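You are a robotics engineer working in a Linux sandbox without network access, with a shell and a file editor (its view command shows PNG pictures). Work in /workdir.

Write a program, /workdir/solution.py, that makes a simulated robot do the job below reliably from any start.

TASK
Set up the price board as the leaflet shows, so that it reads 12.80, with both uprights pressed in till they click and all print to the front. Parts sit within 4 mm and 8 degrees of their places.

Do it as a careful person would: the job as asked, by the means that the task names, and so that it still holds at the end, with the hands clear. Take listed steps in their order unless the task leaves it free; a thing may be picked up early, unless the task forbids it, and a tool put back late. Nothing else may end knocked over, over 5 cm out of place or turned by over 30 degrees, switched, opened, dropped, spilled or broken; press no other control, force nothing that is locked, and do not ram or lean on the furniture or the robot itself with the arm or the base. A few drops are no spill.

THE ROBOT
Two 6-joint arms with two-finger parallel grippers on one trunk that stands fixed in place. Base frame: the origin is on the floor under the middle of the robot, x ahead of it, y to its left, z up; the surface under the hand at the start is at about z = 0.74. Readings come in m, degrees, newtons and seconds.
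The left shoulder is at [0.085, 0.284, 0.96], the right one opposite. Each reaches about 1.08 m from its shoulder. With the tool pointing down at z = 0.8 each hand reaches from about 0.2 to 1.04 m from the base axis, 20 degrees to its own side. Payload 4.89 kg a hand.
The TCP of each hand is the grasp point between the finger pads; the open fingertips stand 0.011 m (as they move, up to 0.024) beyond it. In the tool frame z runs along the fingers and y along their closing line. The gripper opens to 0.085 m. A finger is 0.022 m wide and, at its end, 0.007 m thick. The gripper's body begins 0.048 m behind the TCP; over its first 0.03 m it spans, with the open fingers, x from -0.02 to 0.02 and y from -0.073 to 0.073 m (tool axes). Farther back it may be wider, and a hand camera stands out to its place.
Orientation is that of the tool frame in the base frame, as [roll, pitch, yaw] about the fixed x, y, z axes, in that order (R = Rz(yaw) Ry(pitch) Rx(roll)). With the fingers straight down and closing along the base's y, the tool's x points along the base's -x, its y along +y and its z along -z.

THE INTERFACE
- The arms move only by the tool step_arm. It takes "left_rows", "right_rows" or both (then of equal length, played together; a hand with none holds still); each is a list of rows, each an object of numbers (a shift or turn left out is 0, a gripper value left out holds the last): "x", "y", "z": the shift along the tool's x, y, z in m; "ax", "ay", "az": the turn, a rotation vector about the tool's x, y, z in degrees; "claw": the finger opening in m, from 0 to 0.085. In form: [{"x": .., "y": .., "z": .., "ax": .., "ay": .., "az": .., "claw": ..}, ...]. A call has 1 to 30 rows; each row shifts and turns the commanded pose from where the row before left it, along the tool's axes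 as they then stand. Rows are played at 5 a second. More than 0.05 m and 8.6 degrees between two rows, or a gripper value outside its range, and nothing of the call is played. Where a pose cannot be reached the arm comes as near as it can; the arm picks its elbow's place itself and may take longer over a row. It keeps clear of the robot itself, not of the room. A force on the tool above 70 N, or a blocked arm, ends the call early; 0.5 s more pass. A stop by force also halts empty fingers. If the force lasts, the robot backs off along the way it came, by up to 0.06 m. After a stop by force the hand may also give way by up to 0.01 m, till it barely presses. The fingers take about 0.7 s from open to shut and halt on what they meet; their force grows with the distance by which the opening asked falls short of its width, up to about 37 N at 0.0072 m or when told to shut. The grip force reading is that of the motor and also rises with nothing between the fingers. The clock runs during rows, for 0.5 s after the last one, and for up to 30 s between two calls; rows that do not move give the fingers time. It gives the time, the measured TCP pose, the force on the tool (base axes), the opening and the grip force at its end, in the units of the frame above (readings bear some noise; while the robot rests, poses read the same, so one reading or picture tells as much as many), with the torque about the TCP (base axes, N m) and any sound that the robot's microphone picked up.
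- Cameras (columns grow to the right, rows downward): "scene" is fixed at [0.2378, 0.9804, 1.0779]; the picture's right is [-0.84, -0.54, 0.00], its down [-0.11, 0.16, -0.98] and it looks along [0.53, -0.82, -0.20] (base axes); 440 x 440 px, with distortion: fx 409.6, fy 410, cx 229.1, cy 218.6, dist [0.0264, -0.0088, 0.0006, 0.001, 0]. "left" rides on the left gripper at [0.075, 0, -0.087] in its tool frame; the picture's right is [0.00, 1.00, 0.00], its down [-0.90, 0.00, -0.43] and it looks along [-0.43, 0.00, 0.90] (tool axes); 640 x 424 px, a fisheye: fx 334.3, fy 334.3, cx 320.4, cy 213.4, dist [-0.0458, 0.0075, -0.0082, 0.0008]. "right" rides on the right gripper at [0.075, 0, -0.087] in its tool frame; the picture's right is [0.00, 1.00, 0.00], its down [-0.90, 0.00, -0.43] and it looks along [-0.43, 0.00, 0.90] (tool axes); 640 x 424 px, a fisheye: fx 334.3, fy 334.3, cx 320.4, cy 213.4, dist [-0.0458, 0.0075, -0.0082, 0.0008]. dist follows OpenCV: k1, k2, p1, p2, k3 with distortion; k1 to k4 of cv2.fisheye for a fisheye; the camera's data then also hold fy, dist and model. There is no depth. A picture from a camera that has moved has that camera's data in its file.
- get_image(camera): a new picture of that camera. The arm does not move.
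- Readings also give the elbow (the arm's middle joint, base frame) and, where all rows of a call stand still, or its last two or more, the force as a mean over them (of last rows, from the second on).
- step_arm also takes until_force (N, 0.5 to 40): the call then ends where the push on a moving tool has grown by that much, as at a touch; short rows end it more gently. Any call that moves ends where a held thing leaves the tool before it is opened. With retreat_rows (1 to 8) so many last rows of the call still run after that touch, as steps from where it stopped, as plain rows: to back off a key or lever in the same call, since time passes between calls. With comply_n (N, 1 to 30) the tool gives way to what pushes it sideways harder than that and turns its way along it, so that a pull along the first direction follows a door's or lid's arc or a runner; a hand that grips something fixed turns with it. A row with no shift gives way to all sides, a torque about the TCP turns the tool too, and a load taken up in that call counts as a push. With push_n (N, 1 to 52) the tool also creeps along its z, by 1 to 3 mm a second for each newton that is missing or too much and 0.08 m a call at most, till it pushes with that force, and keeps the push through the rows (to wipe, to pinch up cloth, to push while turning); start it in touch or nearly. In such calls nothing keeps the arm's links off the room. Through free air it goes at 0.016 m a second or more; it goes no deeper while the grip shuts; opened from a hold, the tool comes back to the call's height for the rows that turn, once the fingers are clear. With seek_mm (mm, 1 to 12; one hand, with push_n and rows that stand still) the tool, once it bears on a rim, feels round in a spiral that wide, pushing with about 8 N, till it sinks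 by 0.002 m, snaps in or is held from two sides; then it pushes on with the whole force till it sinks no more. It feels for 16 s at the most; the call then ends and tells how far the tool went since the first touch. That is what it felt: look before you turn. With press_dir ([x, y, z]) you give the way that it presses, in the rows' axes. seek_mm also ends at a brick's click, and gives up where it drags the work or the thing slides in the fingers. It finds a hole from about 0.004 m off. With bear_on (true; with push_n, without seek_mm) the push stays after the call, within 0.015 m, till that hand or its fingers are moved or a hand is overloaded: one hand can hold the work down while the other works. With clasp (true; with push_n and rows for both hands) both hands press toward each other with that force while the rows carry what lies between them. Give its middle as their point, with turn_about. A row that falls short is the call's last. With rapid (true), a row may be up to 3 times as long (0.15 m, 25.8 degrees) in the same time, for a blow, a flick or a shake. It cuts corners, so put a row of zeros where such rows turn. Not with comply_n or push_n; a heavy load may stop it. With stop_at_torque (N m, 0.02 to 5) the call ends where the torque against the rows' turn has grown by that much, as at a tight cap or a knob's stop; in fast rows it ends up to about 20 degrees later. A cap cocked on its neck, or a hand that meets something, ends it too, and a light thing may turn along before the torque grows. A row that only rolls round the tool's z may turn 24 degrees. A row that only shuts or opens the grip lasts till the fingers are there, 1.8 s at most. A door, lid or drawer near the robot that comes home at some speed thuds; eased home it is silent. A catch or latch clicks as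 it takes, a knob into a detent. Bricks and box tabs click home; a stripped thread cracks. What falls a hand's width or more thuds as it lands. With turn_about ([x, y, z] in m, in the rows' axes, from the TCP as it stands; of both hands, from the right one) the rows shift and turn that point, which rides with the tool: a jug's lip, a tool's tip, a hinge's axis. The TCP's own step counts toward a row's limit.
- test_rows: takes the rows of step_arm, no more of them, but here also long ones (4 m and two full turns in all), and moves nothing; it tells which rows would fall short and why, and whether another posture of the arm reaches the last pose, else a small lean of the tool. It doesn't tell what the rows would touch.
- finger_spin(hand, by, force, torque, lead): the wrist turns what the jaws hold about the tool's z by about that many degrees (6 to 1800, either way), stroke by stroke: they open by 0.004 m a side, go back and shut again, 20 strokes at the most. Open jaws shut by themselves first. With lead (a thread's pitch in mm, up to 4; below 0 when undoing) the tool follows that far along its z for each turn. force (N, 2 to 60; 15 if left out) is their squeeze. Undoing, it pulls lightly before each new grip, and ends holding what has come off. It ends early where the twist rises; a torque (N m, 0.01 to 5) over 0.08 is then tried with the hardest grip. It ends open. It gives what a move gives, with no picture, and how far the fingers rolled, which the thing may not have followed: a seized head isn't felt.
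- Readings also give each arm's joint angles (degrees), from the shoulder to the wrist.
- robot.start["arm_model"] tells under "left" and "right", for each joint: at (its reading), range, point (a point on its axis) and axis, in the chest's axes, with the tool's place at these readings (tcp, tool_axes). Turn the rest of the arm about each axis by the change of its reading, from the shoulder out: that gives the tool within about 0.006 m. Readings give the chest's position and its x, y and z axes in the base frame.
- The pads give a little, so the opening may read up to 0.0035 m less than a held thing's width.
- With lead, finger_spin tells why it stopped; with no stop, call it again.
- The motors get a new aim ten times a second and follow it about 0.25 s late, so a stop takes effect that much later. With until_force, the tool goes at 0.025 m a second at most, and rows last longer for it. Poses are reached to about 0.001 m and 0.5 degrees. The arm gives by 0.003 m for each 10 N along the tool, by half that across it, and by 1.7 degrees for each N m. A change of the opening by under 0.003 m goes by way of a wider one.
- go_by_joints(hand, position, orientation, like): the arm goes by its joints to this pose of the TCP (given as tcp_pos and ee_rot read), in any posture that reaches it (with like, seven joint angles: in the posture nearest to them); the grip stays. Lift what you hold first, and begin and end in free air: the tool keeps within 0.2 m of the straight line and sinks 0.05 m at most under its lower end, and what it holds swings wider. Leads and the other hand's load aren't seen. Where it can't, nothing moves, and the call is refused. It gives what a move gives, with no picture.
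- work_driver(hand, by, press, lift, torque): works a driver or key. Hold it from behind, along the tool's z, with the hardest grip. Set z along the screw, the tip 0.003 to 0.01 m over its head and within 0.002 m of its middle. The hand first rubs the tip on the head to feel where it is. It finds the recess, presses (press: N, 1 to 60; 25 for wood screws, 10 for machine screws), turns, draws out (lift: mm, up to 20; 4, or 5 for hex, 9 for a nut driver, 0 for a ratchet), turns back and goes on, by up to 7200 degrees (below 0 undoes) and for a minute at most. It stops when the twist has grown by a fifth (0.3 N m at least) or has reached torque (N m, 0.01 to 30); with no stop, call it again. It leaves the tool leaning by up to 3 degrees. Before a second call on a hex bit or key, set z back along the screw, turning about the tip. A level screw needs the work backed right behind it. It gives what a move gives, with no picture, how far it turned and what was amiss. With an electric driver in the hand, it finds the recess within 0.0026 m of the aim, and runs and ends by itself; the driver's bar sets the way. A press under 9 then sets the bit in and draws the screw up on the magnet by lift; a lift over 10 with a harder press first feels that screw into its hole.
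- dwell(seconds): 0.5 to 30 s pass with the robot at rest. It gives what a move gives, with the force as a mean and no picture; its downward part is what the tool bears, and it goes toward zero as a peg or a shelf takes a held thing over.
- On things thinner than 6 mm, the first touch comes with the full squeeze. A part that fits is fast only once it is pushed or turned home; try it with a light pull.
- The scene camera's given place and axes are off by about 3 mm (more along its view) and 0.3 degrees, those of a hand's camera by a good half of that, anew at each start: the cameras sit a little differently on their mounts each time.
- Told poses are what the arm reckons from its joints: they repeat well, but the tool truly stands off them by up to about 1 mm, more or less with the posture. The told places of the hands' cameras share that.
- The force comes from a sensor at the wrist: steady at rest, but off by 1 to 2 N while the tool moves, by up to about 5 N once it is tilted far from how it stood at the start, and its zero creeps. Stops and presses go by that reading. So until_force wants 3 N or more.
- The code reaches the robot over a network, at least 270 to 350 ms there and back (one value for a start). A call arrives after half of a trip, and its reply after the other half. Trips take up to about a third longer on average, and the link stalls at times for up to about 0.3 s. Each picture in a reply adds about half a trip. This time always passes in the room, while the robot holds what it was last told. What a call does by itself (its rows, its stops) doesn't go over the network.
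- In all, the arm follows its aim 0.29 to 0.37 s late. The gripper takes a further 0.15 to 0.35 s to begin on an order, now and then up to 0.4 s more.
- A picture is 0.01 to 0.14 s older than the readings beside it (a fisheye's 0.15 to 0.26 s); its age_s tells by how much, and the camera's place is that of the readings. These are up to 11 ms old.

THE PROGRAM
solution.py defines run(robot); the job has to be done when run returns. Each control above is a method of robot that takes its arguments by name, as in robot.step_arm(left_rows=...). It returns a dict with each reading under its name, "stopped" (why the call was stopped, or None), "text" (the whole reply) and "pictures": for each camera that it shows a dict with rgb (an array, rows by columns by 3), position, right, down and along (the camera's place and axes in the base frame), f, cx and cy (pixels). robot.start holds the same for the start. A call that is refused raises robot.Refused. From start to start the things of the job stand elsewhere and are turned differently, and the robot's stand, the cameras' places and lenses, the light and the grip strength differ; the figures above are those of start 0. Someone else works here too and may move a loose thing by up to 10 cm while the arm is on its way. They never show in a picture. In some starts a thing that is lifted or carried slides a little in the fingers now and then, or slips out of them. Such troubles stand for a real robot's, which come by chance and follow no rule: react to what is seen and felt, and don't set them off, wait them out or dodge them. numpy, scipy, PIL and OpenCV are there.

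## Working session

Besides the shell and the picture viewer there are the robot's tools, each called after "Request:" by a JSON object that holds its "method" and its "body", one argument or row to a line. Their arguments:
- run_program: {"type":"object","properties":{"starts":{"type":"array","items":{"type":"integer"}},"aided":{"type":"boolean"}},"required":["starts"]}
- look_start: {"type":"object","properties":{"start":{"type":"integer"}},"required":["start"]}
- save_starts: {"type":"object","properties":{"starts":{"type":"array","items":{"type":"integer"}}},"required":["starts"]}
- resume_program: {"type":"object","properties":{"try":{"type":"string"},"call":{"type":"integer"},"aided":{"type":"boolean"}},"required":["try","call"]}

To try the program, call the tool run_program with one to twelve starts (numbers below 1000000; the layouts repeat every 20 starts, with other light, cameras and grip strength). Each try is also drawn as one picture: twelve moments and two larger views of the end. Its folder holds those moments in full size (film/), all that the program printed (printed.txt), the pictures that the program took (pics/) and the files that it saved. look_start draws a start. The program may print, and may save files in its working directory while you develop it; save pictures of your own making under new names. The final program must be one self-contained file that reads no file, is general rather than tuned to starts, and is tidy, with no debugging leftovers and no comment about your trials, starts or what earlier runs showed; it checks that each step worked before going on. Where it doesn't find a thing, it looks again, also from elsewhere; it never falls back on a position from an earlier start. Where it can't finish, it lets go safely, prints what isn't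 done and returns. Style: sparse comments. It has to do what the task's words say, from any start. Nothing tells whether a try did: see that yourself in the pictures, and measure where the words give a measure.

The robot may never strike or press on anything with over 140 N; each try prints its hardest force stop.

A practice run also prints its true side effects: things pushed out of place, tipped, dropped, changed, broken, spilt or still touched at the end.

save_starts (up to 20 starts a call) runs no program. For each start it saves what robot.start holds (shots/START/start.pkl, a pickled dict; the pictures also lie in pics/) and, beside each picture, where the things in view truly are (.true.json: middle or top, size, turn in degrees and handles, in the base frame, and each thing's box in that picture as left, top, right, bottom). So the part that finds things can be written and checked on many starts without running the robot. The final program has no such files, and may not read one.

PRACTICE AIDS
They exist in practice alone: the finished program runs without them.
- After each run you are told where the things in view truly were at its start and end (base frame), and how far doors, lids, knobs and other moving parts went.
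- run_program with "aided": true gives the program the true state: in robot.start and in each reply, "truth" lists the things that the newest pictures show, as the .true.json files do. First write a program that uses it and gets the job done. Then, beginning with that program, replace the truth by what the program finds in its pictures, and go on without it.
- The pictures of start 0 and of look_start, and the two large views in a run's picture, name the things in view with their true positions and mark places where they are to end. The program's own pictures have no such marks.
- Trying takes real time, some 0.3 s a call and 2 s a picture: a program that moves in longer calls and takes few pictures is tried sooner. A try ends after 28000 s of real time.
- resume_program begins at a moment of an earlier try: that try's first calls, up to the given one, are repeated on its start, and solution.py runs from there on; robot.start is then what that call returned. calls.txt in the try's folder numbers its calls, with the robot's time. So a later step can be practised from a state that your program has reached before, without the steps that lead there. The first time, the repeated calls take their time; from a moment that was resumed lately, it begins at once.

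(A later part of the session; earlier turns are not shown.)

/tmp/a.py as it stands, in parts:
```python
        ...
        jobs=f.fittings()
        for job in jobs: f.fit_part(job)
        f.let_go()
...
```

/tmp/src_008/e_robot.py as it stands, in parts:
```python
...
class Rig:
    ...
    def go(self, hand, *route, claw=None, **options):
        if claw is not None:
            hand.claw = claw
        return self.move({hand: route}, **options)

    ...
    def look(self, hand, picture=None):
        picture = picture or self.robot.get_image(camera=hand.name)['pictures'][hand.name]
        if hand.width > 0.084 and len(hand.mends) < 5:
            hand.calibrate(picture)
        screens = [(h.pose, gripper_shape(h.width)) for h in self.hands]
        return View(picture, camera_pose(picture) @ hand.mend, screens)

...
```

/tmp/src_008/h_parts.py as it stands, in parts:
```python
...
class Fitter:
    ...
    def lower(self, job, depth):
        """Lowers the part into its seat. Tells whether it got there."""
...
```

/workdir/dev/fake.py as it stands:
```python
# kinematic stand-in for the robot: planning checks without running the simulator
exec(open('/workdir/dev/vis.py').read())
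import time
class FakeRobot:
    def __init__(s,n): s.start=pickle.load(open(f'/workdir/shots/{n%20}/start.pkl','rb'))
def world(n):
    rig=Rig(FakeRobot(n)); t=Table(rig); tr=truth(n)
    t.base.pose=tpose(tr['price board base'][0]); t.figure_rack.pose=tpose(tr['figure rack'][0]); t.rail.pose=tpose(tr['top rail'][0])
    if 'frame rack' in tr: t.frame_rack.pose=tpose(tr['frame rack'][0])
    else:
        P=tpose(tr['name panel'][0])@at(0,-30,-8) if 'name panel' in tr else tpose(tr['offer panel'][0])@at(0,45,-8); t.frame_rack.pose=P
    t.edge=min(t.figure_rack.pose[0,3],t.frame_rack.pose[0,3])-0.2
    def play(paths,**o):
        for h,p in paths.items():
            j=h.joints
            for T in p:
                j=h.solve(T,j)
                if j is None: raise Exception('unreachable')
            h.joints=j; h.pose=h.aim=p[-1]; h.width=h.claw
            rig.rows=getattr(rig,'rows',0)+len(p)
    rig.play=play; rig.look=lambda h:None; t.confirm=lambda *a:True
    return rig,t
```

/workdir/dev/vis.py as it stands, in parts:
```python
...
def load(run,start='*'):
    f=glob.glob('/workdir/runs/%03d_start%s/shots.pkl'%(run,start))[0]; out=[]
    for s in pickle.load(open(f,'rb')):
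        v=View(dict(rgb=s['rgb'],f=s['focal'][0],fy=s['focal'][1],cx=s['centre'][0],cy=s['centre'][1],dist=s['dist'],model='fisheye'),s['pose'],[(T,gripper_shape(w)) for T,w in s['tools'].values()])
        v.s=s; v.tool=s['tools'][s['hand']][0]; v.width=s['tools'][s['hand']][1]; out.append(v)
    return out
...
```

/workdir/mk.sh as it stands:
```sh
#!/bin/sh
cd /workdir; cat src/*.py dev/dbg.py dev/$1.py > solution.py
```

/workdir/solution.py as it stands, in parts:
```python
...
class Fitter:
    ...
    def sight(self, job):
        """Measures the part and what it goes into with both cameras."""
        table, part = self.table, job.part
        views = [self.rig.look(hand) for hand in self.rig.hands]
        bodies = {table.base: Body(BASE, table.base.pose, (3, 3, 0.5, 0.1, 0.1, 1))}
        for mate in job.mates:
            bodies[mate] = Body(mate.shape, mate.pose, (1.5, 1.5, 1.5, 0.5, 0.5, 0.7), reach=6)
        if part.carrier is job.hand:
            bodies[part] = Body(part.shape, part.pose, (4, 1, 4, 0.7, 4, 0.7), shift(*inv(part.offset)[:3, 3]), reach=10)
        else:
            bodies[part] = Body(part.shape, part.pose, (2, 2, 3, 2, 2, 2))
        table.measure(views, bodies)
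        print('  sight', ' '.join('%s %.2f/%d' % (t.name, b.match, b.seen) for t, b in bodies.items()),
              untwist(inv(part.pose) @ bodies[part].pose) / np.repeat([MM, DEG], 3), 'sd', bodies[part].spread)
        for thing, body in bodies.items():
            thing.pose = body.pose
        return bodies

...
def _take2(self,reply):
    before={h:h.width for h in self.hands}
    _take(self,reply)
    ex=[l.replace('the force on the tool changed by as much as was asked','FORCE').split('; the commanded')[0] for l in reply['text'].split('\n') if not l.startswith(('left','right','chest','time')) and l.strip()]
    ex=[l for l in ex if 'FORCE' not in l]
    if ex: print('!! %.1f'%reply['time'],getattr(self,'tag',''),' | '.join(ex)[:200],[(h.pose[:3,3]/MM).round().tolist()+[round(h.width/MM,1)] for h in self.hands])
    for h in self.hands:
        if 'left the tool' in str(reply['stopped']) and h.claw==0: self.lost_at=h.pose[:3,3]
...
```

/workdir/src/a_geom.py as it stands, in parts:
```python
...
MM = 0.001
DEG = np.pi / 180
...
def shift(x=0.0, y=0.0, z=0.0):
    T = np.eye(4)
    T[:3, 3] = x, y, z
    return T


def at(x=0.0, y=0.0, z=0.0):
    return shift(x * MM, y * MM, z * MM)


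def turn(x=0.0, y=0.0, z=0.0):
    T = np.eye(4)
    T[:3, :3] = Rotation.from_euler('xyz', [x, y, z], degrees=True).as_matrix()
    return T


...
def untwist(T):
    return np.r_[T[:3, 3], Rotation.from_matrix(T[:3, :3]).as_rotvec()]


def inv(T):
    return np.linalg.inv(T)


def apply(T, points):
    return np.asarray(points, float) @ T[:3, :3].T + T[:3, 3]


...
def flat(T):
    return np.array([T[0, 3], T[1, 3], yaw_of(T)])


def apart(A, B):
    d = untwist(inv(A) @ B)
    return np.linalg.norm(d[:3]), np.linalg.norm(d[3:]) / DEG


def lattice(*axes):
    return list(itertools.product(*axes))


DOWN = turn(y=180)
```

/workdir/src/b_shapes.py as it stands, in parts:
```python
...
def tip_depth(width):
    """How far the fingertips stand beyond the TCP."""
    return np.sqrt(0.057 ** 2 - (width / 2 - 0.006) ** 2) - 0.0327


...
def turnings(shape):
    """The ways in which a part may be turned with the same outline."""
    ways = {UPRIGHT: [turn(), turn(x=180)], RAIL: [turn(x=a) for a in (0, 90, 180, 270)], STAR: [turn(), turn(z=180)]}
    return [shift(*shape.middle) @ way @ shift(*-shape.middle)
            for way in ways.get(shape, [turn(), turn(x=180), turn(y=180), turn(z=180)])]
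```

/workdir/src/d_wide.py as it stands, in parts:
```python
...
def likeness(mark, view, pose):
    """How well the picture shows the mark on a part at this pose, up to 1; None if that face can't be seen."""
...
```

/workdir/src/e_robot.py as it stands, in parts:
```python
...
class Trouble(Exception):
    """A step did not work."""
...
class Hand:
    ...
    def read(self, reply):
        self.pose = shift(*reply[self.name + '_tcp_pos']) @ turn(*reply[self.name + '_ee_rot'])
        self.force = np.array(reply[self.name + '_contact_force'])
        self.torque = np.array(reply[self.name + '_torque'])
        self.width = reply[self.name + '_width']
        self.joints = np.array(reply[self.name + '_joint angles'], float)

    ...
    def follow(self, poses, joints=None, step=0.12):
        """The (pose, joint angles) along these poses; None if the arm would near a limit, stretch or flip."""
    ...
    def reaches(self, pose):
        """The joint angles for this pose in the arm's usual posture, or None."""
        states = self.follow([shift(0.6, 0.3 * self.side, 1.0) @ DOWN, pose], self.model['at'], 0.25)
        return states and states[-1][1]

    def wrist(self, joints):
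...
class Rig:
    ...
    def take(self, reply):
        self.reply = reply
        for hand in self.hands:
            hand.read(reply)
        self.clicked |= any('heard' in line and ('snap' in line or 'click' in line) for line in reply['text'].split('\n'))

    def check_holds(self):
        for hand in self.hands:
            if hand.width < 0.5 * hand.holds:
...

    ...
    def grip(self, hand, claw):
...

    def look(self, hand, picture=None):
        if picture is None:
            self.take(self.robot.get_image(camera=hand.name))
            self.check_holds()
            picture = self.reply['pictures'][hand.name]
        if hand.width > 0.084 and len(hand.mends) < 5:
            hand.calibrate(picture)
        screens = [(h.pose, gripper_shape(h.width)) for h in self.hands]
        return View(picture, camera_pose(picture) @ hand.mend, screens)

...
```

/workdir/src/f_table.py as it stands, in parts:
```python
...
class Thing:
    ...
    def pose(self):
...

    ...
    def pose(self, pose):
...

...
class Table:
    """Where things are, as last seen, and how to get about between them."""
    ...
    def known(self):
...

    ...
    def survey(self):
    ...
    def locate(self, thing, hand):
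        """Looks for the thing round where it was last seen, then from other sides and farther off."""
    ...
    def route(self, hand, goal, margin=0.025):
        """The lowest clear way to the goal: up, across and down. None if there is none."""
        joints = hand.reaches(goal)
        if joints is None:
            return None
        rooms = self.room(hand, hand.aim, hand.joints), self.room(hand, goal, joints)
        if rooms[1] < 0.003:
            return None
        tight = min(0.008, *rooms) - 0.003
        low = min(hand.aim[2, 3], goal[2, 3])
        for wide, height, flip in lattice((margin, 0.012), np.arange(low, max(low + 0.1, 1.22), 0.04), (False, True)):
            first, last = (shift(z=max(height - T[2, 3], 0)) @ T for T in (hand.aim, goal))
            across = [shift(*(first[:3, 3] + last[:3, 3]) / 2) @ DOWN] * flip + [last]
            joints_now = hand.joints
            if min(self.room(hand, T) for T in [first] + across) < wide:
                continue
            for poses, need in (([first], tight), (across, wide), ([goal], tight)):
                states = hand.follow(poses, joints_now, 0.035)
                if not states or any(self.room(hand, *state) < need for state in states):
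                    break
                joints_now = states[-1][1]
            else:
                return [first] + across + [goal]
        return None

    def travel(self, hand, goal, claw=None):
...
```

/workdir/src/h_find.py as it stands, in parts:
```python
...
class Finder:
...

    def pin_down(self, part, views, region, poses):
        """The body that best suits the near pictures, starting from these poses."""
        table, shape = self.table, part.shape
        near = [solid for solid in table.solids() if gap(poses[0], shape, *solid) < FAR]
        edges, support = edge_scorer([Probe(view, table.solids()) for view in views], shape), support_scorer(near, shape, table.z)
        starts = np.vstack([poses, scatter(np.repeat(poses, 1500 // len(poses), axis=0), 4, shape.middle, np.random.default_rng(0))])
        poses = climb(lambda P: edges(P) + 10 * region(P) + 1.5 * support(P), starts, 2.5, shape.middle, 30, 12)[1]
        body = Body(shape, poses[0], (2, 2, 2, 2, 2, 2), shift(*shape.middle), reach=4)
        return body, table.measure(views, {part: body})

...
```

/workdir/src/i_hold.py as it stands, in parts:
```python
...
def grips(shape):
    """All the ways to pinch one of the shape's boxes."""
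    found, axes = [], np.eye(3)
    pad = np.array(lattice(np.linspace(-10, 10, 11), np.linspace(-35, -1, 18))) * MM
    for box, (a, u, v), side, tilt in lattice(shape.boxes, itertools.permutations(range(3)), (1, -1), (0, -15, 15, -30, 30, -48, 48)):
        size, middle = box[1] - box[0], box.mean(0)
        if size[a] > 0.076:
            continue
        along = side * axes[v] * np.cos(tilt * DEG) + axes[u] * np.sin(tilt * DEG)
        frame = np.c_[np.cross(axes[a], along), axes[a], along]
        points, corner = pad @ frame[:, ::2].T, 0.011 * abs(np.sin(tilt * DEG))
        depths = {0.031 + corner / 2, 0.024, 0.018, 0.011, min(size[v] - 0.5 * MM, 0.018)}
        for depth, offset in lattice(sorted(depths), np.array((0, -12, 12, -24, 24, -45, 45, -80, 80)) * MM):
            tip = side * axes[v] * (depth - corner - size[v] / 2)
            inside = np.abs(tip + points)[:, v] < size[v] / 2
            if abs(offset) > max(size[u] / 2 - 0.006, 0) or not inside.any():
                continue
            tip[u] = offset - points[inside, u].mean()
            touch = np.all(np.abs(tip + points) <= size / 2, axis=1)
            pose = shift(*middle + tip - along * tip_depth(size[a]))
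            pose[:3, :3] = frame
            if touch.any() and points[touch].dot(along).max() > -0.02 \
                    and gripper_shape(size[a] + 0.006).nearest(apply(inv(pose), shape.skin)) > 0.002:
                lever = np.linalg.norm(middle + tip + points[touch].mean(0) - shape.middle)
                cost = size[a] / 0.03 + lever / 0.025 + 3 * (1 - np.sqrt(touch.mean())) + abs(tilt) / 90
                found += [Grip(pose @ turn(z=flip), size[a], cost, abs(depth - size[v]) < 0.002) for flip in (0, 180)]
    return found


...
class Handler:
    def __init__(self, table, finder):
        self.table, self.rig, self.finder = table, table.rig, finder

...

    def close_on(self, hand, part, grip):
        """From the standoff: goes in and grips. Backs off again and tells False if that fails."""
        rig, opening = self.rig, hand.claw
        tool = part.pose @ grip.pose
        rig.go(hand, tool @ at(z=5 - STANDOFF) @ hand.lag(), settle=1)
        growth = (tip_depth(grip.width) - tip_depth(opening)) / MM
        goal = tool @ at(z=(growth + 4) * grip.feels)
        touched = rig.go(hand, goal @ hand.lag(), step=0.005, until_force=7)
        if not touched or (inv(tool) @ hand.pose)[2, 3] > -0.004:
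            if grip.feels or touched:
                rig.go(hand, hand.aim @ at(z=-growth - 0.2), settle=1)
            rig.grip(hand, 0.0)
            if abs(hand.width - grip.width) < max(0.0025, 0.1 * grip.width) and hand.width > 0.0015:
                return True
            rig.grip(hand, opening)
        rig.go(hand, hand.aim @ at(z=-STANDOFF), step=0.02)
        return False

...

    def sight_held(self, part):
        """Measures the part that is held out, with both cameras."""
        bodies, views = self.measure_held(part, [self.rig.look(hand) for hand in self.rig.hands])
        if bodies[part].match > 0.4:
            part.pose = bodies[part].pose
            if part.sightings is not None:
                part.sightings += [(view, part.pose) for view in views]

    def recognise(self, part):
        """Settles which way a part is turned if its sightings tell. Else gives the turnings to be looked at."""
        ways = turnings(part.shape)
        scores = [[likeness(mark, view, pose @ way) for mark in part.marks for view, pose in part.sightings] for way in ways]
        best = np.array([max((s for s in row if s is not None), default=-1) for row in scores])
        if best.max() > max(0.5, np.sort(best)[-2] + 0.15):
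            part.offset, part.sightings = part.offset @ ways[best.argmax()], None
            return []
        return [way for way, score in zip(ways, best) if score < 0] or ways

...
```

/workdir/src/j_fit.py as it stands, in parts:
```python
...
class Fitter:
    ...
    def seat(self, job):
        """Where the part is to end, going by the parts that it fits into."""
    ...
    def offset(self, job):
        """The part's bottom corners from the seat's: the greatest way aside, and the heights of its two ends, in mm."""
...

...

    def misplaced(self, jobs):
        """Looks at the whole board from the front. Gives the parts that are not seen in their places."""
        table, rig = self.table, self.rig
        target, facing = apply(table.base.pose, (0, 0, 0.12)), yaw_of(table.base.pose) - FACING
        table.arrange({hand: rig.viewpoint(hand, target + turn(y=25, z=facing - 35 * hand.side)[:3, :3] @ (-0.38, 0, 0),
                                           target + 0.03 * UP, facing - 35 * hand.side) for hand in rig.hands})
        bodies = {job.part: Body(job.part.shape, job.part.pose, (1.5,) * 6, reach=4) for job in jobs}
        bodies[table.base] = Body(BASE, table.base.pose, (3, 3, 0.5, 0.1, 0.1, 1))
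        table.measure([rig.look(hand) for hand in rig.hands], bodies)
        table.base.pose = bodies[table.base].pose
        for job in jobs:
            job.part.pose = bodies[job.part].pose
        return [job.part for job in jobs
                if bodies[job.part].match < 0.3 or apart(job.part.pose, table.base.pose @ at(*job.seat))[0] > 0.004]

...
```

```bash
cd /workdir && sed -i 's|cost = size\[a\] / 0.03 + lever / 0.025 + |cost = size[a] / 0.03 + lever / 0.025 + (lever / 0.07) ** 2 + |' src/i_hold.py && cat > dev/dbg.py <<'E'

import pickle, time as _time, traceback
np.set_printoptions(precision=1,suppress=True,linewidth=200)
SHOTS=[]; CASES=[]; G={}
def log(*a): print('%4d'%G['rig'].reply['time'] if 'rig' in G else '',*a)
def d6(A,B): return untwist(inv(A)@B)/np.repeat([MM,DEG],3)
def wrapm(cls,name):
    def deco(f):
        old=getattr(cls,name); setattr(cls,name,lambda self,*a,**k:f(old,self,*a,**k))
    return deco
@wrapm(Table,'__init__')
def _(old,self,rig): old(self,rig); G['rig']=rig; G['table']=self
@wrapm(Rig,'look')
def _(old,self,hand,*a,**k):
    v=old(self,hand,*a,**k); t=G['table']; v.no=len(SHOTS)
    for th in self.reply.get('truth',{}).get('things',[]) if isinstance(self.reply.get('truth'),dict) else self.reply.get('truth',[]): G.setdefault('truth',{}).setdefault(th['name'],[]).append((len(SHOTS),th))
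    SHOTS.append(dict(hand=hand.name,rgb=v.rgb.astype(np.uint8),focal=v.focal,centre=v.centre,dist=v.dist,pose=v.pose.copy(),mend=hand.mend.copy(),
       tools={h.name:(h.pose.copy(),h.width) for h in self.hands},joints={h.name:h.joints for h in self.hands},t=self.reply['time'],tag=G.get('tag',''),edge=t.edge,
       things=[(x.name,x.pose if x in t.known() else None,getattr(x.carrier,'name',None)) for x in t.things]))
    return v
@wrapm(Rig,'take')
def _(old,self,reply):
    old(self,reply)
    ex=[l.split('; the commanded')[0] for l in reply['text'].split('\n') if not l.startswith(('left','right','chest','time','truth')) and l.strip() and 'as much as was asked' not in l and 'picture' not in l.lower()]
    if ex: log('!!',' | '.join(ex)[:160],[(h.pose[:3,3]/MM).round().tolist()+[round(h.width/MM,1)] for h in self.hands])
def _tinit(self,*a): Exception.__init__(self,*a); log('TROUBLE',*a)
Trouble.__init__=_tinit
@wrapm(Table,'measure')
def _(old,self,views,bodies,*a,**k):
    r=old(self,views,bodies,*a,**k); G.setdefault('meas',[]).append((bodies,[getattr(v,'no',-1) for v in views])); return r
def meas(): 
    s=' / '.join(' '.join('%s %.2f/%d'%(t.name[:4],b.match,b.seen) for t,b in bs.items()) for bs,_ in G['meas']); return '#%s '%G['meas'][-1][1][0]+s
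@wrapm(Fitter,'sight')
def _(old,self,job,*a,**k):
    G['meas']=[]; p=job.part.pose; G['tag']='sight '+job.part.name; r=old(self,job,*a,**k)
    log('  sight',r,meas(),'moved',d6(p,job.part.pose),'at',d6(self.seat(job),job.part.pose)); return r
@wrapm(Handler,'sight_held')
def _(old,self,part):
    G['meas']=[]; p=part.pose; G['tag']='held '+part.name; old(self,part); log('  held',meas(),d6(p,part.pose))
@wrapm(Fitter,'bring')
def _(old,self,job,h,f):
    r=old(self,job,h,f)
    if r or h<0: log('  bring',h,bool(r),d6(self.seat(job),job.part.pose),job.part.carrier.force)
    return r
@wrapm(Fitter,'fit_part')
def _(old,self,job):
    G['tag']='ref '+job.part.name; G['job']=job; log('PART',job.part.name); old(self,job)
@wrapm(Fitter,'press')
def _(old,self,job,hand): log('  PRESS',self.offset(job)); old(self,job,hand)
@wrapm(Fitter,'misplaced')
def _(old,self,jobs):
    G['meas']=[]; G['tag']='final'; r=old(self,jobs); log('final',meas()); log([round(apart(j.part.pose,self.table.base.pose@at(*j.seat))[0]/MM,1) for j in jobs]); return r
@wrapm(Handler,'close_on')
def _(old,self,hand,part,grip):
    G['tag']='take '+part.name; r=old(self,hand,part,grip); g=grip.pose
    log('  close',r,hand.name,'w %.1f/%.1f'%(hand.width/MM,grip.width/MM),'feels'*grip.feels,'c',g[:3,1].round(),'d',g[:3,2],g[:3,3]/MM,'world',hand.pose[:3,2],'off',d6(part.pose@g,hand.pose)[:3] if r else '',hand.force); return r
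@wrapm(Handler,'meet')
def _(old,self,part,visits):
    t0=_time.process_time(); r=old(self,part,visits); log('  meet',len(visits),r,[(h.pose[:3,3]/MM,h.pose[:3,2]) for h in self.rig.hands],'%.0fs'%(_time.process_time()-t0)); return r
@wrapm(Handler,'recognise')
def _(old,self,part):
    sc=[[likeness(m,v,p@w) for m in part.marks for v,p in part.sightings] for w in turnings(part.shape)]
    r=old(self,part); log('  recognise',len(r),[[round(float(s),2) for s in row if s is not None] for row in sc]); return r
@wrapm(Finder,'seek')
def _(old,self,part,*a):
    G['tag']='seek '+part.name; case=dict(name=part.name,index=self.table.things.index(part),first=len(SHOTS),before=[v.no for v in self.before],vacated=self.vacated[0],likely=list(a[0]) if a else [],marks=[(m.points,m.normal,m.shades) for m in part.marks],tries=[])
    CASES.append(case); t0=_time.process_time(); old(self,part,*a); case['pose']=part.pose
    log('  found',apply(part.pose,part.shape.middle)/MM,'up',part.pose[2,:3].round(2).tolist(),'%.0fs'%(_time.process_time()-t0))
@wrapm(Finder,'pin_down')
def _(old,self,part,views,region,poses):
    G['meas']=[]; r=old(self,part,views,region,poses); CASES[-1]['tries'].append(([v.no for v in views],poses,r[0].pose)); log('  pin',meas(),'region %.2f %.2f'%(region(poses[:1])[0],region(r[0].pose[None])[0]),apply(r[0].pose,part.shape.middle)/MM); return r
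@wrapm(BaseMover,'step')
def _(old,self): log('base',flat(self.base.pose)*[1000,1000,1]); old(self)
def dump(): pickle.dump(SHOTS,open('shots.pkl','wb')); pickle.dump(dict(cases=CASES,truth=G.get('truth')),open('cases.pkl','wb'))
_run=run
def run(robot):
    try: _run(robot)
    except Exception: print(traceback.format_exc()[-900:])
    dump(); log('cpu %.0f'%_time.process_time())
    print((' '*100+'\n')*22)
E
: > dev/e7.py; ./mk.sh e7; python3 /tmp/a.py "[1,2,6,11,13,16,17,19]"
```

```text
Still running in the background as job /tmp/bash_jobs.1000/9c3bec6cccdc (pid 2634).
```

```bash
cat /tmp/bash_jobs.1000/9c3bec6cccdc/stdout; kill -INT $(pgrep -f /tmp/a.py); sleep 2; cat /tmp/bash_jobs.1000/9c3bec6cccdc/stdout; tail -20 /tmp/bash_jobs.1000/9c3bec6cccdc/stderr
```

```text
1 18.0s 1675
    unit t:l c[0 1 0] d[ 0.  0. -1.] p[ 0.  0. 59.]
    figure:l c[0 1 0] d[ 0.  0. -1.] p[ 0.  0. 59.]
    uprigh:r c[-1  0  0] d[ 0.   0.7 -0.7] p[  0. -18. 110.]
    name p:r c[ 0 -1  0] d[ 0.  0. -1.] p[ 0.  0. 67.]
    offer :r c[ 0 -1  0] d[ 0.  0. -1.] p[ 0.  0. 33.]
    top ra:r c[ 0 -1  0] d[ 0.  0. -1.] p[ 0.  0. 28.]
    star:l c[0 1 0] d[ 0.  0. -1.] p[ 0.  0. 75.]
2 16.1s 1686
    name p:r c[ 0 -1  0] d[-0.3  0.  -1. ] p[ 2.  0. 68.]
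    top ra:r c[0 1 0] d[ 0.  0. -1.] p[ 0.  0. 28.]
6 15.8s 1800
11 14.2s 1680
13 15.0s 1673
TROUBLE the top rail is not fitted: no clear way for the right hand
16 20.3s 1456
    top ra:r c[0 1 0] d[ 0.3  0.  -1. ] p[-4.  0. 30.]
TROUBLE the top rail is not fitted: the top rail lies where it cannot be gripped
17 471.1s 1425
    offer :r c[ 0 -1  0] d[ 0.  0. -1.] p[12.  0. 33.]
19 14.2s 1669
1 18.0s 1675
    unit t:l c[0 1 0] d[ 0.  0. -1.] p[ 0.  0. 59.]
    figure:l c[0 1 0] d[ 0.  0. -1.] p[ 0.  0. 59.]
    uprigh:r c[-1  0  0] d[ 0.   0.7 -0.7] p[  0. -18. 110.]
    name p:r c[ 0 -1  0] d[ 0.  0. -1.] p[ 0.  0. 67.]
    offer :r c[ 0 -1  0] d[ 0.  0. -1.] p[ 0.  0. 33.]
    top ra:r c[ 0 -1  0] d[ 0.  0. -1.] p[ 0.  0. 28.]
    star:l c[0 1 0] d[ 0.  0. -1.] p[ 0.  0. 75.]
2 16.1s 1686
    name p:r c[ 0 -1  0] d[-0.3  0.  -1. ] p[ 2.  0. 68.]
    top ra:r c[0 1 0] d[ 0.  0. -1.] p[ 0.  0. 28.]
6 15.8s 1800
11 14.2s 1680
13 15.0s 1673
TROUBLE the top rail is not fitted: no clear way for the right hand
16 20.3s 1456
    top ra:r c[0 1 0] d[ 0.3  0.  -1. ] p[-4.  0. 30.]
TROUBLE the top rail is not fitted: the top rail lies where it cannot be gripped
17 471.1s 1425
    offer :r c[ 0 -1  0] d[ 0.  0. -1.] p[12.  0. 33.]
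19 14.2s 1669kill: usage: kill [-s sigspec | -n signum | -sigspec] pid | jobspec ... or kill -l [sigspec]
```

```bash
cd /workdir && python3 - <<'E'
def sub(f,a,b,n=1):
    s=open(f).read(); assert a in s,(f,a); open(f,'w').write(s.replace(a,b,n))
sub('src/f_table.py','''        for wide, height, flip in lattice((margin, 0.012), np.arange(low, max(low + 0.1, 1.22), 0.04), (False, True)):
            first, last = (shift(z=max(height - T[2, 3], 0)) @ T for T in (hand.aim, goal))
''','''        for wide, lean, height, flip in lattice((margin, 0.012), (0, 0.8), np.arange(low, max(low + 0.1, 1.22), 0.04), (False, True)):
            first, last = (shift(*max(height - T[2, 3], 0) * np.array([-lean * (T[0, 3] > 0.85), 0, 1])) @ T for T in (hand.aim, goal))
''')
sub('src/e_robot.py','''        """The joint angles for this pose in the arm's usual posture, or None."""
''','''        """The joint angles for this pose in the arm's usual posture, or None."""
        if np.linalg.norm(apply(pose, (0, 0, -0.26)) - self.chest - self.model['point'][0]) > 1.0:
            return None
''')
E
cat > /tmp/e.py <<'E'
exec(open('/workdir/dev/fake.py').read())
rig,t=world(17); h=rig.right
print(h.model['point'],h.model['range'],h.model['tcp'])
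sh=h.chest+h.model['point'][0]
for z in (0.768,0.83,0.9,1.1):
  for lean in (0,12,22,45,70):
    for x in np.arange(1.3,0.7,-0.005):
        T=shift(x,-0.19,z)@turn(y=-lean)@DOWN@turn(z=90)
        st=h.follow([shift(0.6,-0.3,1.0)@DOWN,T],h.model['at'],0.25)
        if st: print(z,lean,round(x,3),st[-1][1],np.linalg.norm(apply(T,(0,0,-0.26))-sh).round(3)); break
E
python3 /tmp/e.py
```

```text
[[ 0.06 -0.42  0.  ]
 [ 0.01 -0.29  0.  ]
 [ 0.01 -0.29  0.  ]
 [ 0.16 -0.38  0.41]
 [ 0.5  -0.25  0.28]
 [ 0.46 -0.13  0.28]
 [ 0.55 -0.09  0.18]] [[-170.  170.]
 [ -95.  112.]
 [   0.    0.]
 [   2.  164.]
 [ -66.  273.]
 [-170.  170.]
 [-175.  175.]] [ 0.55 -0.09  0.04]
0.768 0 0.945 [ 6.13 77.37  0.   18.9  96.28 90.   96.13] 0.917
0.768 12 0.995 [  6.14  79.44   0.    18.42 109.82  91.27  96.  ] 0.913
0.768 22 1.03 [  6.17  81.26   0.    18.93 122.09  92.31  95.72] 0.904
0.768 45 1.085 [  6.35  88.51   0.    16.62 149.95  94.49  94.5 ] 0.872
0.768 70 1.085 [  6.79  97.63   0.    14.32 181.82  96.38  92.33] 0.82
0.83 0 0.94 [ 6.17 73.52  0.   17.7  91.24 90.   96.17] 0.919
0.83 12 0.99 [  6.17  74.8    0.    18.89 105.64  91.28  96.03] 0.914
0.83 22 1.03 [  6.17  77.7    0.    17.18 116.78  92.31  95.72] 0.909
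0.83 45 1.09 [  6.32  84.22   0.    16.37 145.42  94.47  94.47] 0.879
0.83 70 1.095 [  6.71  91.47   0.    17.9  179.25  96.3   92.3 ] 0.825
0.9 0 0.93 [ 6.24 69.93  0.   14.76 84.71 90.   96.23] 0.922
0.9 12 0.98 [  6.24  70.14   0.    18.14 100.23  91.3   96.1 ] 0.917
0.9 22 1.02 [  6.24  72.02   0.    18.57 112.48  92.34  95.79] 0.911
0.9 45 1.09 [  6.32  79.5    0.    15.87 140.2   94.47  94.47] 0.886
0.9 70 1.105 [  6.63  86.66   0.    17.48 174.01  96.23  92.27] 0.834
1.1 0 0.85 [ 6.85 53.52  0.   17.2  70.74 90.   96.85] 0.915
1.1 12 0.915 [ 6.73 56.93  0.   14.6  83.48 91.4  96.58] 0.922
1.1 22 0.96 [ 6.69 57.48  0.   17.94 97.29 92.5  96.21] 0.918
1.1 45 1.055 [  6.58  65.8    0.    14.42 125.04  94.65  94.66] 0.903
1.1 70 1.1 [  6.67  73.55   0.    15.18 158.61  96.27  92.29] 0.859
```

```bash
cd /workdir && cat > dev/e8.py <<'E'
def _run(robot):
    g=Rig(robot); t=Table(g); t.survey(); h=g.right
    log(flat(t.rail.pose)*[1000,1000,1])
    for k,(lean,roll) in enumerate([(45,0),(35,90),(20,0)]):
        top=apply(t.rail.pose,(0.02,0,0.022))
        tool=shift(*top)@turn(y=-lean)@DOWN@turn(z=roll)@shift(z=-tip_depth(0))
        if h.reaches(at(z=40)@tool) is None: log('no reach',lean); continue
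        t.travel(h,at(z=40)@tool,0.0)
        g.go(h,at(z=-5)@tool,step=0.004,until_force=5); log('touch',h.pose[:3,3]/MM,h.force)
        g.go(h,at(z=-2)@h.aim); log('press',h.force)
        g.go(h,at(x=-15)@h.aim,step=0.005); log('drag',h.force)
        g.go(h,at(x=-15)@h.aim,step=0.005); log('drag',h.force)
        g.go(h,at(z=40,x=-30)@h.aim)
        t.locate(t.rail,h); log(flat(t.rail.pose)*[1000,1000,1])
E
./mk.sh e8
```

```text
(no output)
```

Request:
{"method": "run_program", "body": {
  "starts": [17]
}}

```text
start 17: the program crashed; ended at 3 s after 2 calls; force stops 0; side effects: none; picture: runs/009_start17/film.png
truly, at the start (base frame, m): price board base middle [0.79, 0.042, 0.764], turned 106.0 degrees; figure one tile middle [0.703, 0.28, 0.783], turned -86.0 degrees; figure two tile middle [0.789, 0.352, 0.783], turned -86.0 degrees; figure eight tile middle [0.694, 0.411, 0.783], turned -86.0 degrees; figure zero tile middle [0.784, 0.418, 0.783], turned -86.0 degrees; unit tile middle [0.883, 0.293, 0.783], turned -86.0 degrees; name panel middle [0.83, -0.275, 0.785], turned -90.0 degrees; offer panel middle [0.755, -0.275, 0.768], turned -90.0 degrees; top rail middle [1.059, -0.189, 0.751], turned -97.0 degrees; star flash middle [0.878, 0.358, 0.795], turned -86.0 degrees; grooved upright middle [0.907, -0.225, 0.85], turned -90.0 degrees; grooved upright middle [0.907, -0.325, 0.85], turned -90.0 degrees; figure seven tile middle [0.699, 0.346, 0.783], turned -86.0 degrees; figure four tile middle [0.793, 0.286, 0.783], turned -86.0 degrees; figure rack middle [0.808, 0.353, 0.752], turned -86.0 degrees; frame rack middle [0.8, -0.275, 0.757], turned -90.0 degrees
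truly, at the end (base frame, m): price board base middle [0.79, 0.042, 0.764], turned 106.0 degrees; figure one tile middle [0.703, 0.28, 0.783], turned -86.0 degrees; figure two tile middle [0.789, 0.352, 0.783], turned -86.0 degrees; figure eight tile middle [0.694, 0.411, 0.783], turned -86.0 degrees; figure zero tile middle [0.784, 0.418, 0.783], turned -86.0 degrees; unit tile middle [0.883, 0.293, 0.783], turned -86.0 degrees; name panel middle [0.83, -0.275, 0.785], turned -90.0 degrees; offer panel middle [0.755, -0.275, 0.768], turned -90.0 degrees; top rail middle [1.059, -0.189, 0.751], turned -97.0 degrees; star flash middle [0.878, 0.358, 0.795], turned -86.0 degrees; grooved upright middle [0.907, -0.225, 0.85], turned -90.0 degrees; grooved upright middle [0.907, -0.325, 0.85], turned -90.0 degrees; figure seven tile middle [0.699, 0.346, 0.783], turned -86.0 degrees; figure four tile middle [0.793, 0.286, 0.783], turned -86.0 degrees
                                                       ~^^^^^^^^^^^^^^^^^
  File "solution.py", line 2156, in _
    v=old(self,hand,*a,**k); t=G['table']; v.no=len(SHOTS)
  File "solution.py", line 1031, in look
    self.take(self.robot.get_image(camera=hand.name))
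    ~~~~~~~~~^^^^^^^^^^^^^^^^^^^^^^^^^^^^^^^^^^^^^^^^
  File "solution.py", line 2150, in <lambda>
    old=getattr(cls,name); setattr(cls,name,lambda self,*a,**k:f(old,self,*a,**k))
                                                               ~^^^^^^^^^^^^^^^^^
  File "solution.py", line 2164, in _
    old(self,reply)
    ~~~^^^^^^^^^^^^
  File "solution.py", line 980, in take
    hand.read(reply)
    ~~~~~~~~~^^^^^^^
  File "solution.py", line 874, in read
    self.pose = shift(*reply[self.name + '_tcp_pos']) @ turn(*reply[self.name + '_ee_rot'])
                       ~~~~~^^^^^^^^^^^^^^^^^^^^^^^^
KeyError: 'left_tcp_pos'

Traceback (most recent call last):
  File "solution.py", line 2220, in run
    dump(); log('cpu %.0f'%_time.process_time())
            ~~~^^^^^^^^^^^^^^^^^^^^^^^^^^^^^^^^^
  File "solution.py", line 2146, in log
    def log(*a): print('%4d'%G['rig'].reply['time'] if 'rig' in G else '',*a)
                             ~~~~~~~~~~~~~~^^^^^^^^
KeyError: 'time'
```

```bash
cd /workdir && python3 - <<'E'
def sub(f,a,b,n=1):
    s=open(f).read(); assert a in s,(f,a); open(f,'w').write(s.replace(a,b,n))
sub('src/e_robot.py','''        if picture is None:
            self.take(self.robot.get_image(camera=hand.name))
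            self.check_holds()
            picture = self.reply['pictures'][hand.name]
''','''        picture = picture or self.robot.get_image(camera=hand.name)['pictures'][hand.name]
''')
E
./mk.sh e8; wc -l src/*
```

```text
    82 src/a_geom.py
   267 src/b_shapes.py
   195 src/c_vision.py
   102 src/d_search.py
   198 src/d_wide.py
   201 src/e_robot.py
   237 src/f_table.py
   155 src/g_base.py
    84 src/h_find.py
   262 src/i_hold.py
   316 src/j_fit.py
    39 src/k_run.py
  2138 total
```

Request:
{"method": "run_program", "body": {
  "starts": [17]
}}

```text
start 17: the program ran to its end; ended at 7 s after 6 calls; force stops 0; side effects: none; picture: runs/010_start17/film.png
truly, at the start (base frame, m): price board base middle [0.79, 0.042, 0.764], turned 106.0 degrees; figure one tile middle [0.703, 0.28, 0.783], turned -86.0 degrees; figure two tile middle [0.789, 0.352, 0.783], turned -86.0 degrees; figure eight tile middle [0.694, 0.411, 0.783], turned -86.0 degrees; figure zero tile middle [0.784, 0.418, 0.783], turned -86.0 degrees; unit tile middle [0.883, 0.293, 0.783], turned -86.0 degrees; name panel middle [0.83, -0.275, 0.785], turned -90.0 degrees; offer panel middle [0.755, -0.275, 0.768], turned -90.0 degrees; top rail middle [1.059, -0.189, 0.751], turned -97.0 degrees; star flash middle [0.878, 0.358, 0.795], turned -86.0 degrees; grooved upright middle [0.907, -0.225, 0.85], turned -90.0 degrees; grooved upright middle [0.907, -0.325, 0.85], turned -90.0 degrees; figure seven tile middle [0.699, 0.346, 0.783], turned -86.0 degrees; figure four tile middle [0.793, 0.286, 0.783], turned -86.0 degrees; figure rack middle [0.808, 0.353, 0.752], turned -86.0 degrees; frame rack middle [0.8, -0.275, 0.757], turned -90.0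 degrees
truly, at the end (base frame, m): price board base middle [0.79, 0.042, 0.764], turned 106.0 degrees; figure one tile middle [0.703, 0.28, 0.783], turned -86.0 degrees; figure two tile middle [0.789, 0.352, 0.783], turned -86.0 degrees; figure eight tile middle [0.694, 0.411, 0.783], turned -86.0 degrees; figure zero tile middle [0.784, 0.418, 0.783], turned -86.0 degrees; unit tile middle [0.883, 0.293, 0.783], turned -86.0 degrees; name panel middle [0.83, -0.275, 0.785], turned -90.0 degrees; offer panel middle [0.755, -0.275, 0.768], turned -90.0 degrees; top rail middle [1.059, -0.189, 0.751], turned -97.0 degrees; star flash middle [0.878, 0.358, 0.795], turned -86.0 degrees; grooved upright middle [0.907, -0.225, 0.85], turned -90.0 degrees; grooved upright middle [0.907, -0.325, 0.85], turned -90.0 degrees; figure four tile middle [0.793, 0.286, 0.783], turned -86.0 degrees; figure seven tile middle [0.699, 0.346, 0.783], turned -86.0 degrees; frame rack middle [0.8, -0.275, 0.757], turned -90.0 degrees; figure rack middle [0.808, 0.353, 0.752], turned -86.0 degrees

  File "solution.py", line 2226, in _run
    t.travel(h,at(z=40)@tool,0.0)
    ~~~~~~~~^^^^^^^^^^^^^^^^^^^^^
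  File "solution.py", line 1267, in travel
    raise Trouble(f'no clear way for the {hand.name} hand')
<run_path>.Trouble: no clear way for the right hand

   6 cpu 3
```

```bash
cd /workdir && grep -v '^ *$' runs/010_start17/printed.txt
```

```text
   6 [1055.9 -190.    82.8]
   6 TROUBLE no clear way for the right hand
Traceback (most recent call last):
  File "solution.py", line 2215, in run
    try: _run(robot)
         ~~~~^^^^^^^
  File "solution.py", line 2226, in _run
    t.travel(h,at(z=40)@tool,0.0)
    ~~~~~~~~^^^^^^^^^^^^^^^^^^^^^
  File "solution.py", line 1267, in travel
    raise Trouble(f'no clear way for the {hand.name} hand')
<run_path>.Trouble: no clear way for the right hand
   6 cpu 3
```

```bash
cd /workdir && ls -la . src dev runs && wc -l src/*.py dev/*.py && cat mk.sh
```

```text
.:
total 152
drwxr-xr-x  9 agent agent   4096 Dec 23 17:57 .
drwxr-xr-x 22 root  root    4096 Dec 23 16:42 ..
drwxr-xr-x  2 agent agent   4096 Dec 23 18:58 dev
-rwxr-xr-x  1 agent agent     71 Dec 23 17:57 mk.sh
drwxr-xr-x  2 agent agent   4096 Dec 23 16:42 pics
drwxr-xr-x 18 agent agent   4096 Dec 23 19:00 runs
drwxr-xr-x 22 agent agent   4096 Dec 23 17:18 shots
-rw-r--r--  1 agent agent 112387 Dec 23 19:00 solution.py
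drwxr-xr-x  2 agent agent   4096 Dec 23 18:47 src
drwxr-xr-x  3 agent agent   4096 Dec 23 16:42 start0
drwxr-xr-x  2 agent agent   4096 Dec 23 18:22 v

dev:
total 80
drwxr-xr-x 2 agent agent 4096 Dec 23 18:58 .
drwxr-xr-x 9 agent agent 4096 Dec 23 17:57 ..
-rw-r--r-- 1 agent agent 5289 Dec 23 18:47 dbg.py
-rw-r--r-- 1 agent agent  550 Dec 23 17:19 e1.py
-rw-r--r-- 1 agent agent 1378 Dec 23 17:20 e2.py
-rw-r--r-- 1 agent agent 2679 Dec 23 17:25 e3.py
-rw-r--r-- 1 agent agent 1527 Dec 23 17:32 e4.py
-rw-r--r-- 1 agent agent  675 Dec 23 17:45 e5.py
-rw-r--r-- 1 agent agent  498 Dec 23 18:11 e6.py
-rw-r--r-- 1 agent agent    0 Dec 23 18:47 e7.py
-rw-r--r-- 1 agent agent  787 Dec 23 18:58 e8.py
-rw-r--r-- 1 agent agent 1123 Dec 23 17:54 fake.py
-rw-r--r-- 1 agent agent 1790 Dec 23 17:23 geo.py
-rw-r--r-- 1 agent agent 2110 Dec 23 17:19 lib0.py
-rw-r--r-- 1 agent agent 1103 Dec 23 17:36 m1.py
-rw-r--r-- 1 agent agent 1965 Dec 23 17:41 m2.py
-rw-r--r-- 1 agent agent  822 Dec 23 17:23 mont.py
-rw-r--r-- 1 agent agent  779 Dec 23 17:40 t.py
-rw-r--r-- 1 agent agent 5235 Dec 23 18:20 vis.py

runs:
total 72
drwxr-xr-x 18 agent agent 4096 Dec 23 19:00 .
drwxr-xr-x  9 agent agent 4096 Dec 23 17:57 ..
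drwxr-xr-x  4 agent agent 4096 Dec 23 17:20 002_start0
drwxr-xr-x  4 agent agent 4096 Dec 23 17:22 003_start8
drwxr-xr-x  4 agent agent 4096 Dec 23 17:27 004_start8
drwxr-xr-x  4 agent agent 4096 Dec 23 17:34 005_start8
drwxr-xr-x  4 agent agent 4096 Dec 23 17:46 006_start15
drwxr-xr-x  4 agent agent 4096 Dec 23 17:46 006_start17
drwxr-xr-x  4 agent agent 4096 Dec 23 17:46 006_start2
drwxr-xr-x  4 agent agent 4096 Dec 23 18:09 007_start0
drwxr-xr-x  4 agent agent 4096 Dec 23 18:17 008_start0
drwxr-xr-x  4 agent agent 4096 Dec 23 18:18 008_start1
drwxr-xr-x  4 agent agent 4096 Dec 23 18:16 008_start3
drwxr-xr-x  4 agent agent 4096 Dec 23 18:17 008_start4
drwxr-xr-x  4 agent agent 4096 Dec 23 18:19 008_start5
drwxr-xr-x  4 agent agent 4096 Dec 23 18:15 008_start9
drwxr-xr-x  4 agent agent 4096 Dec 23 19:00 009_start17
drwxr-xr-x  4 agent agent 4096 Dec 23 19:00 010_start17

src:
total 140
drwxr-xr-x 2 agent agent  4096 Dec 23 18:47 .
drwxr-xr-x 9 agent agent  4096 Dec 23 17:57 ..
-rw-r--r-- 1 agent agent  1650 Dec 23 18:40 a_geom.py
-rw-r--r-- 1 agent agent 11526 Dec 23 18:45 b_shapes.py
-rw-r--r-- 1 agent agent 10360 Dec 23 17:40 c_vision.py
-rw-r--r-- 1 agent agent  5591 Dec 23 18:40 d_search.py
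-rw-r--r-- 1 agent agent 10997 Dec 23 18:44 d_wide.py
-rw-r--r-- 1 agent agent  8836 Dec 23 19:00 e_robot.py
-rw-r--r-- 1 agent agent 12152 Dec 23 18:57 f_table.py
-rw-r--r-- 1 agent agent  8290 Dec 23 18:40 g_base.py
-rw-r--r-- 1 agent agent  4913 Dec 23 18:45 h_find.py
-rw-r--r-- 1 agent agent 14120 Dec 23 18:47 i_hold.py
-rw-r--r-- 1 agent agent 16602 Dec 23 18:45 j_fit.py
-rw-r--r-- 1 agent agent  1274 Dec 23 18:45 k_run.py
    82 src/a_geom.py
   267 src/b_shapes.py
   195 src/c_vision.py
   102 src/d_search.py
   198 src/d_wide.py
   201 src/e_robot.py
   237 src/f_table.py
   155 src/g_base.py
    84 src/h_find.py
   262 src/i_hold.py
   316 src/j_fit.py
    39 src/k_run.py
    80 dev/dbg.py
    12 dev/e1.py
    33 dev/e2.py
    55 dev/e3.py
    32 dev/e4.py
    15 dev/e5.py
    17 dev/e6.py
     0 dev/e7.py
    14 dev/e8.py
    22 dev/fake.py
    36 dev/geo.py
    45 dev/lib0.py
    15 dev/m1.py
    35 dev/m2.py
    12 dev/mont.py
    11 dev/t.py
    87 dev/vis.py
  2659 total
#!/bin/sh
cd /workdir; cat src/*.py dev/dbg.py dev/$1.py > solution.py
```

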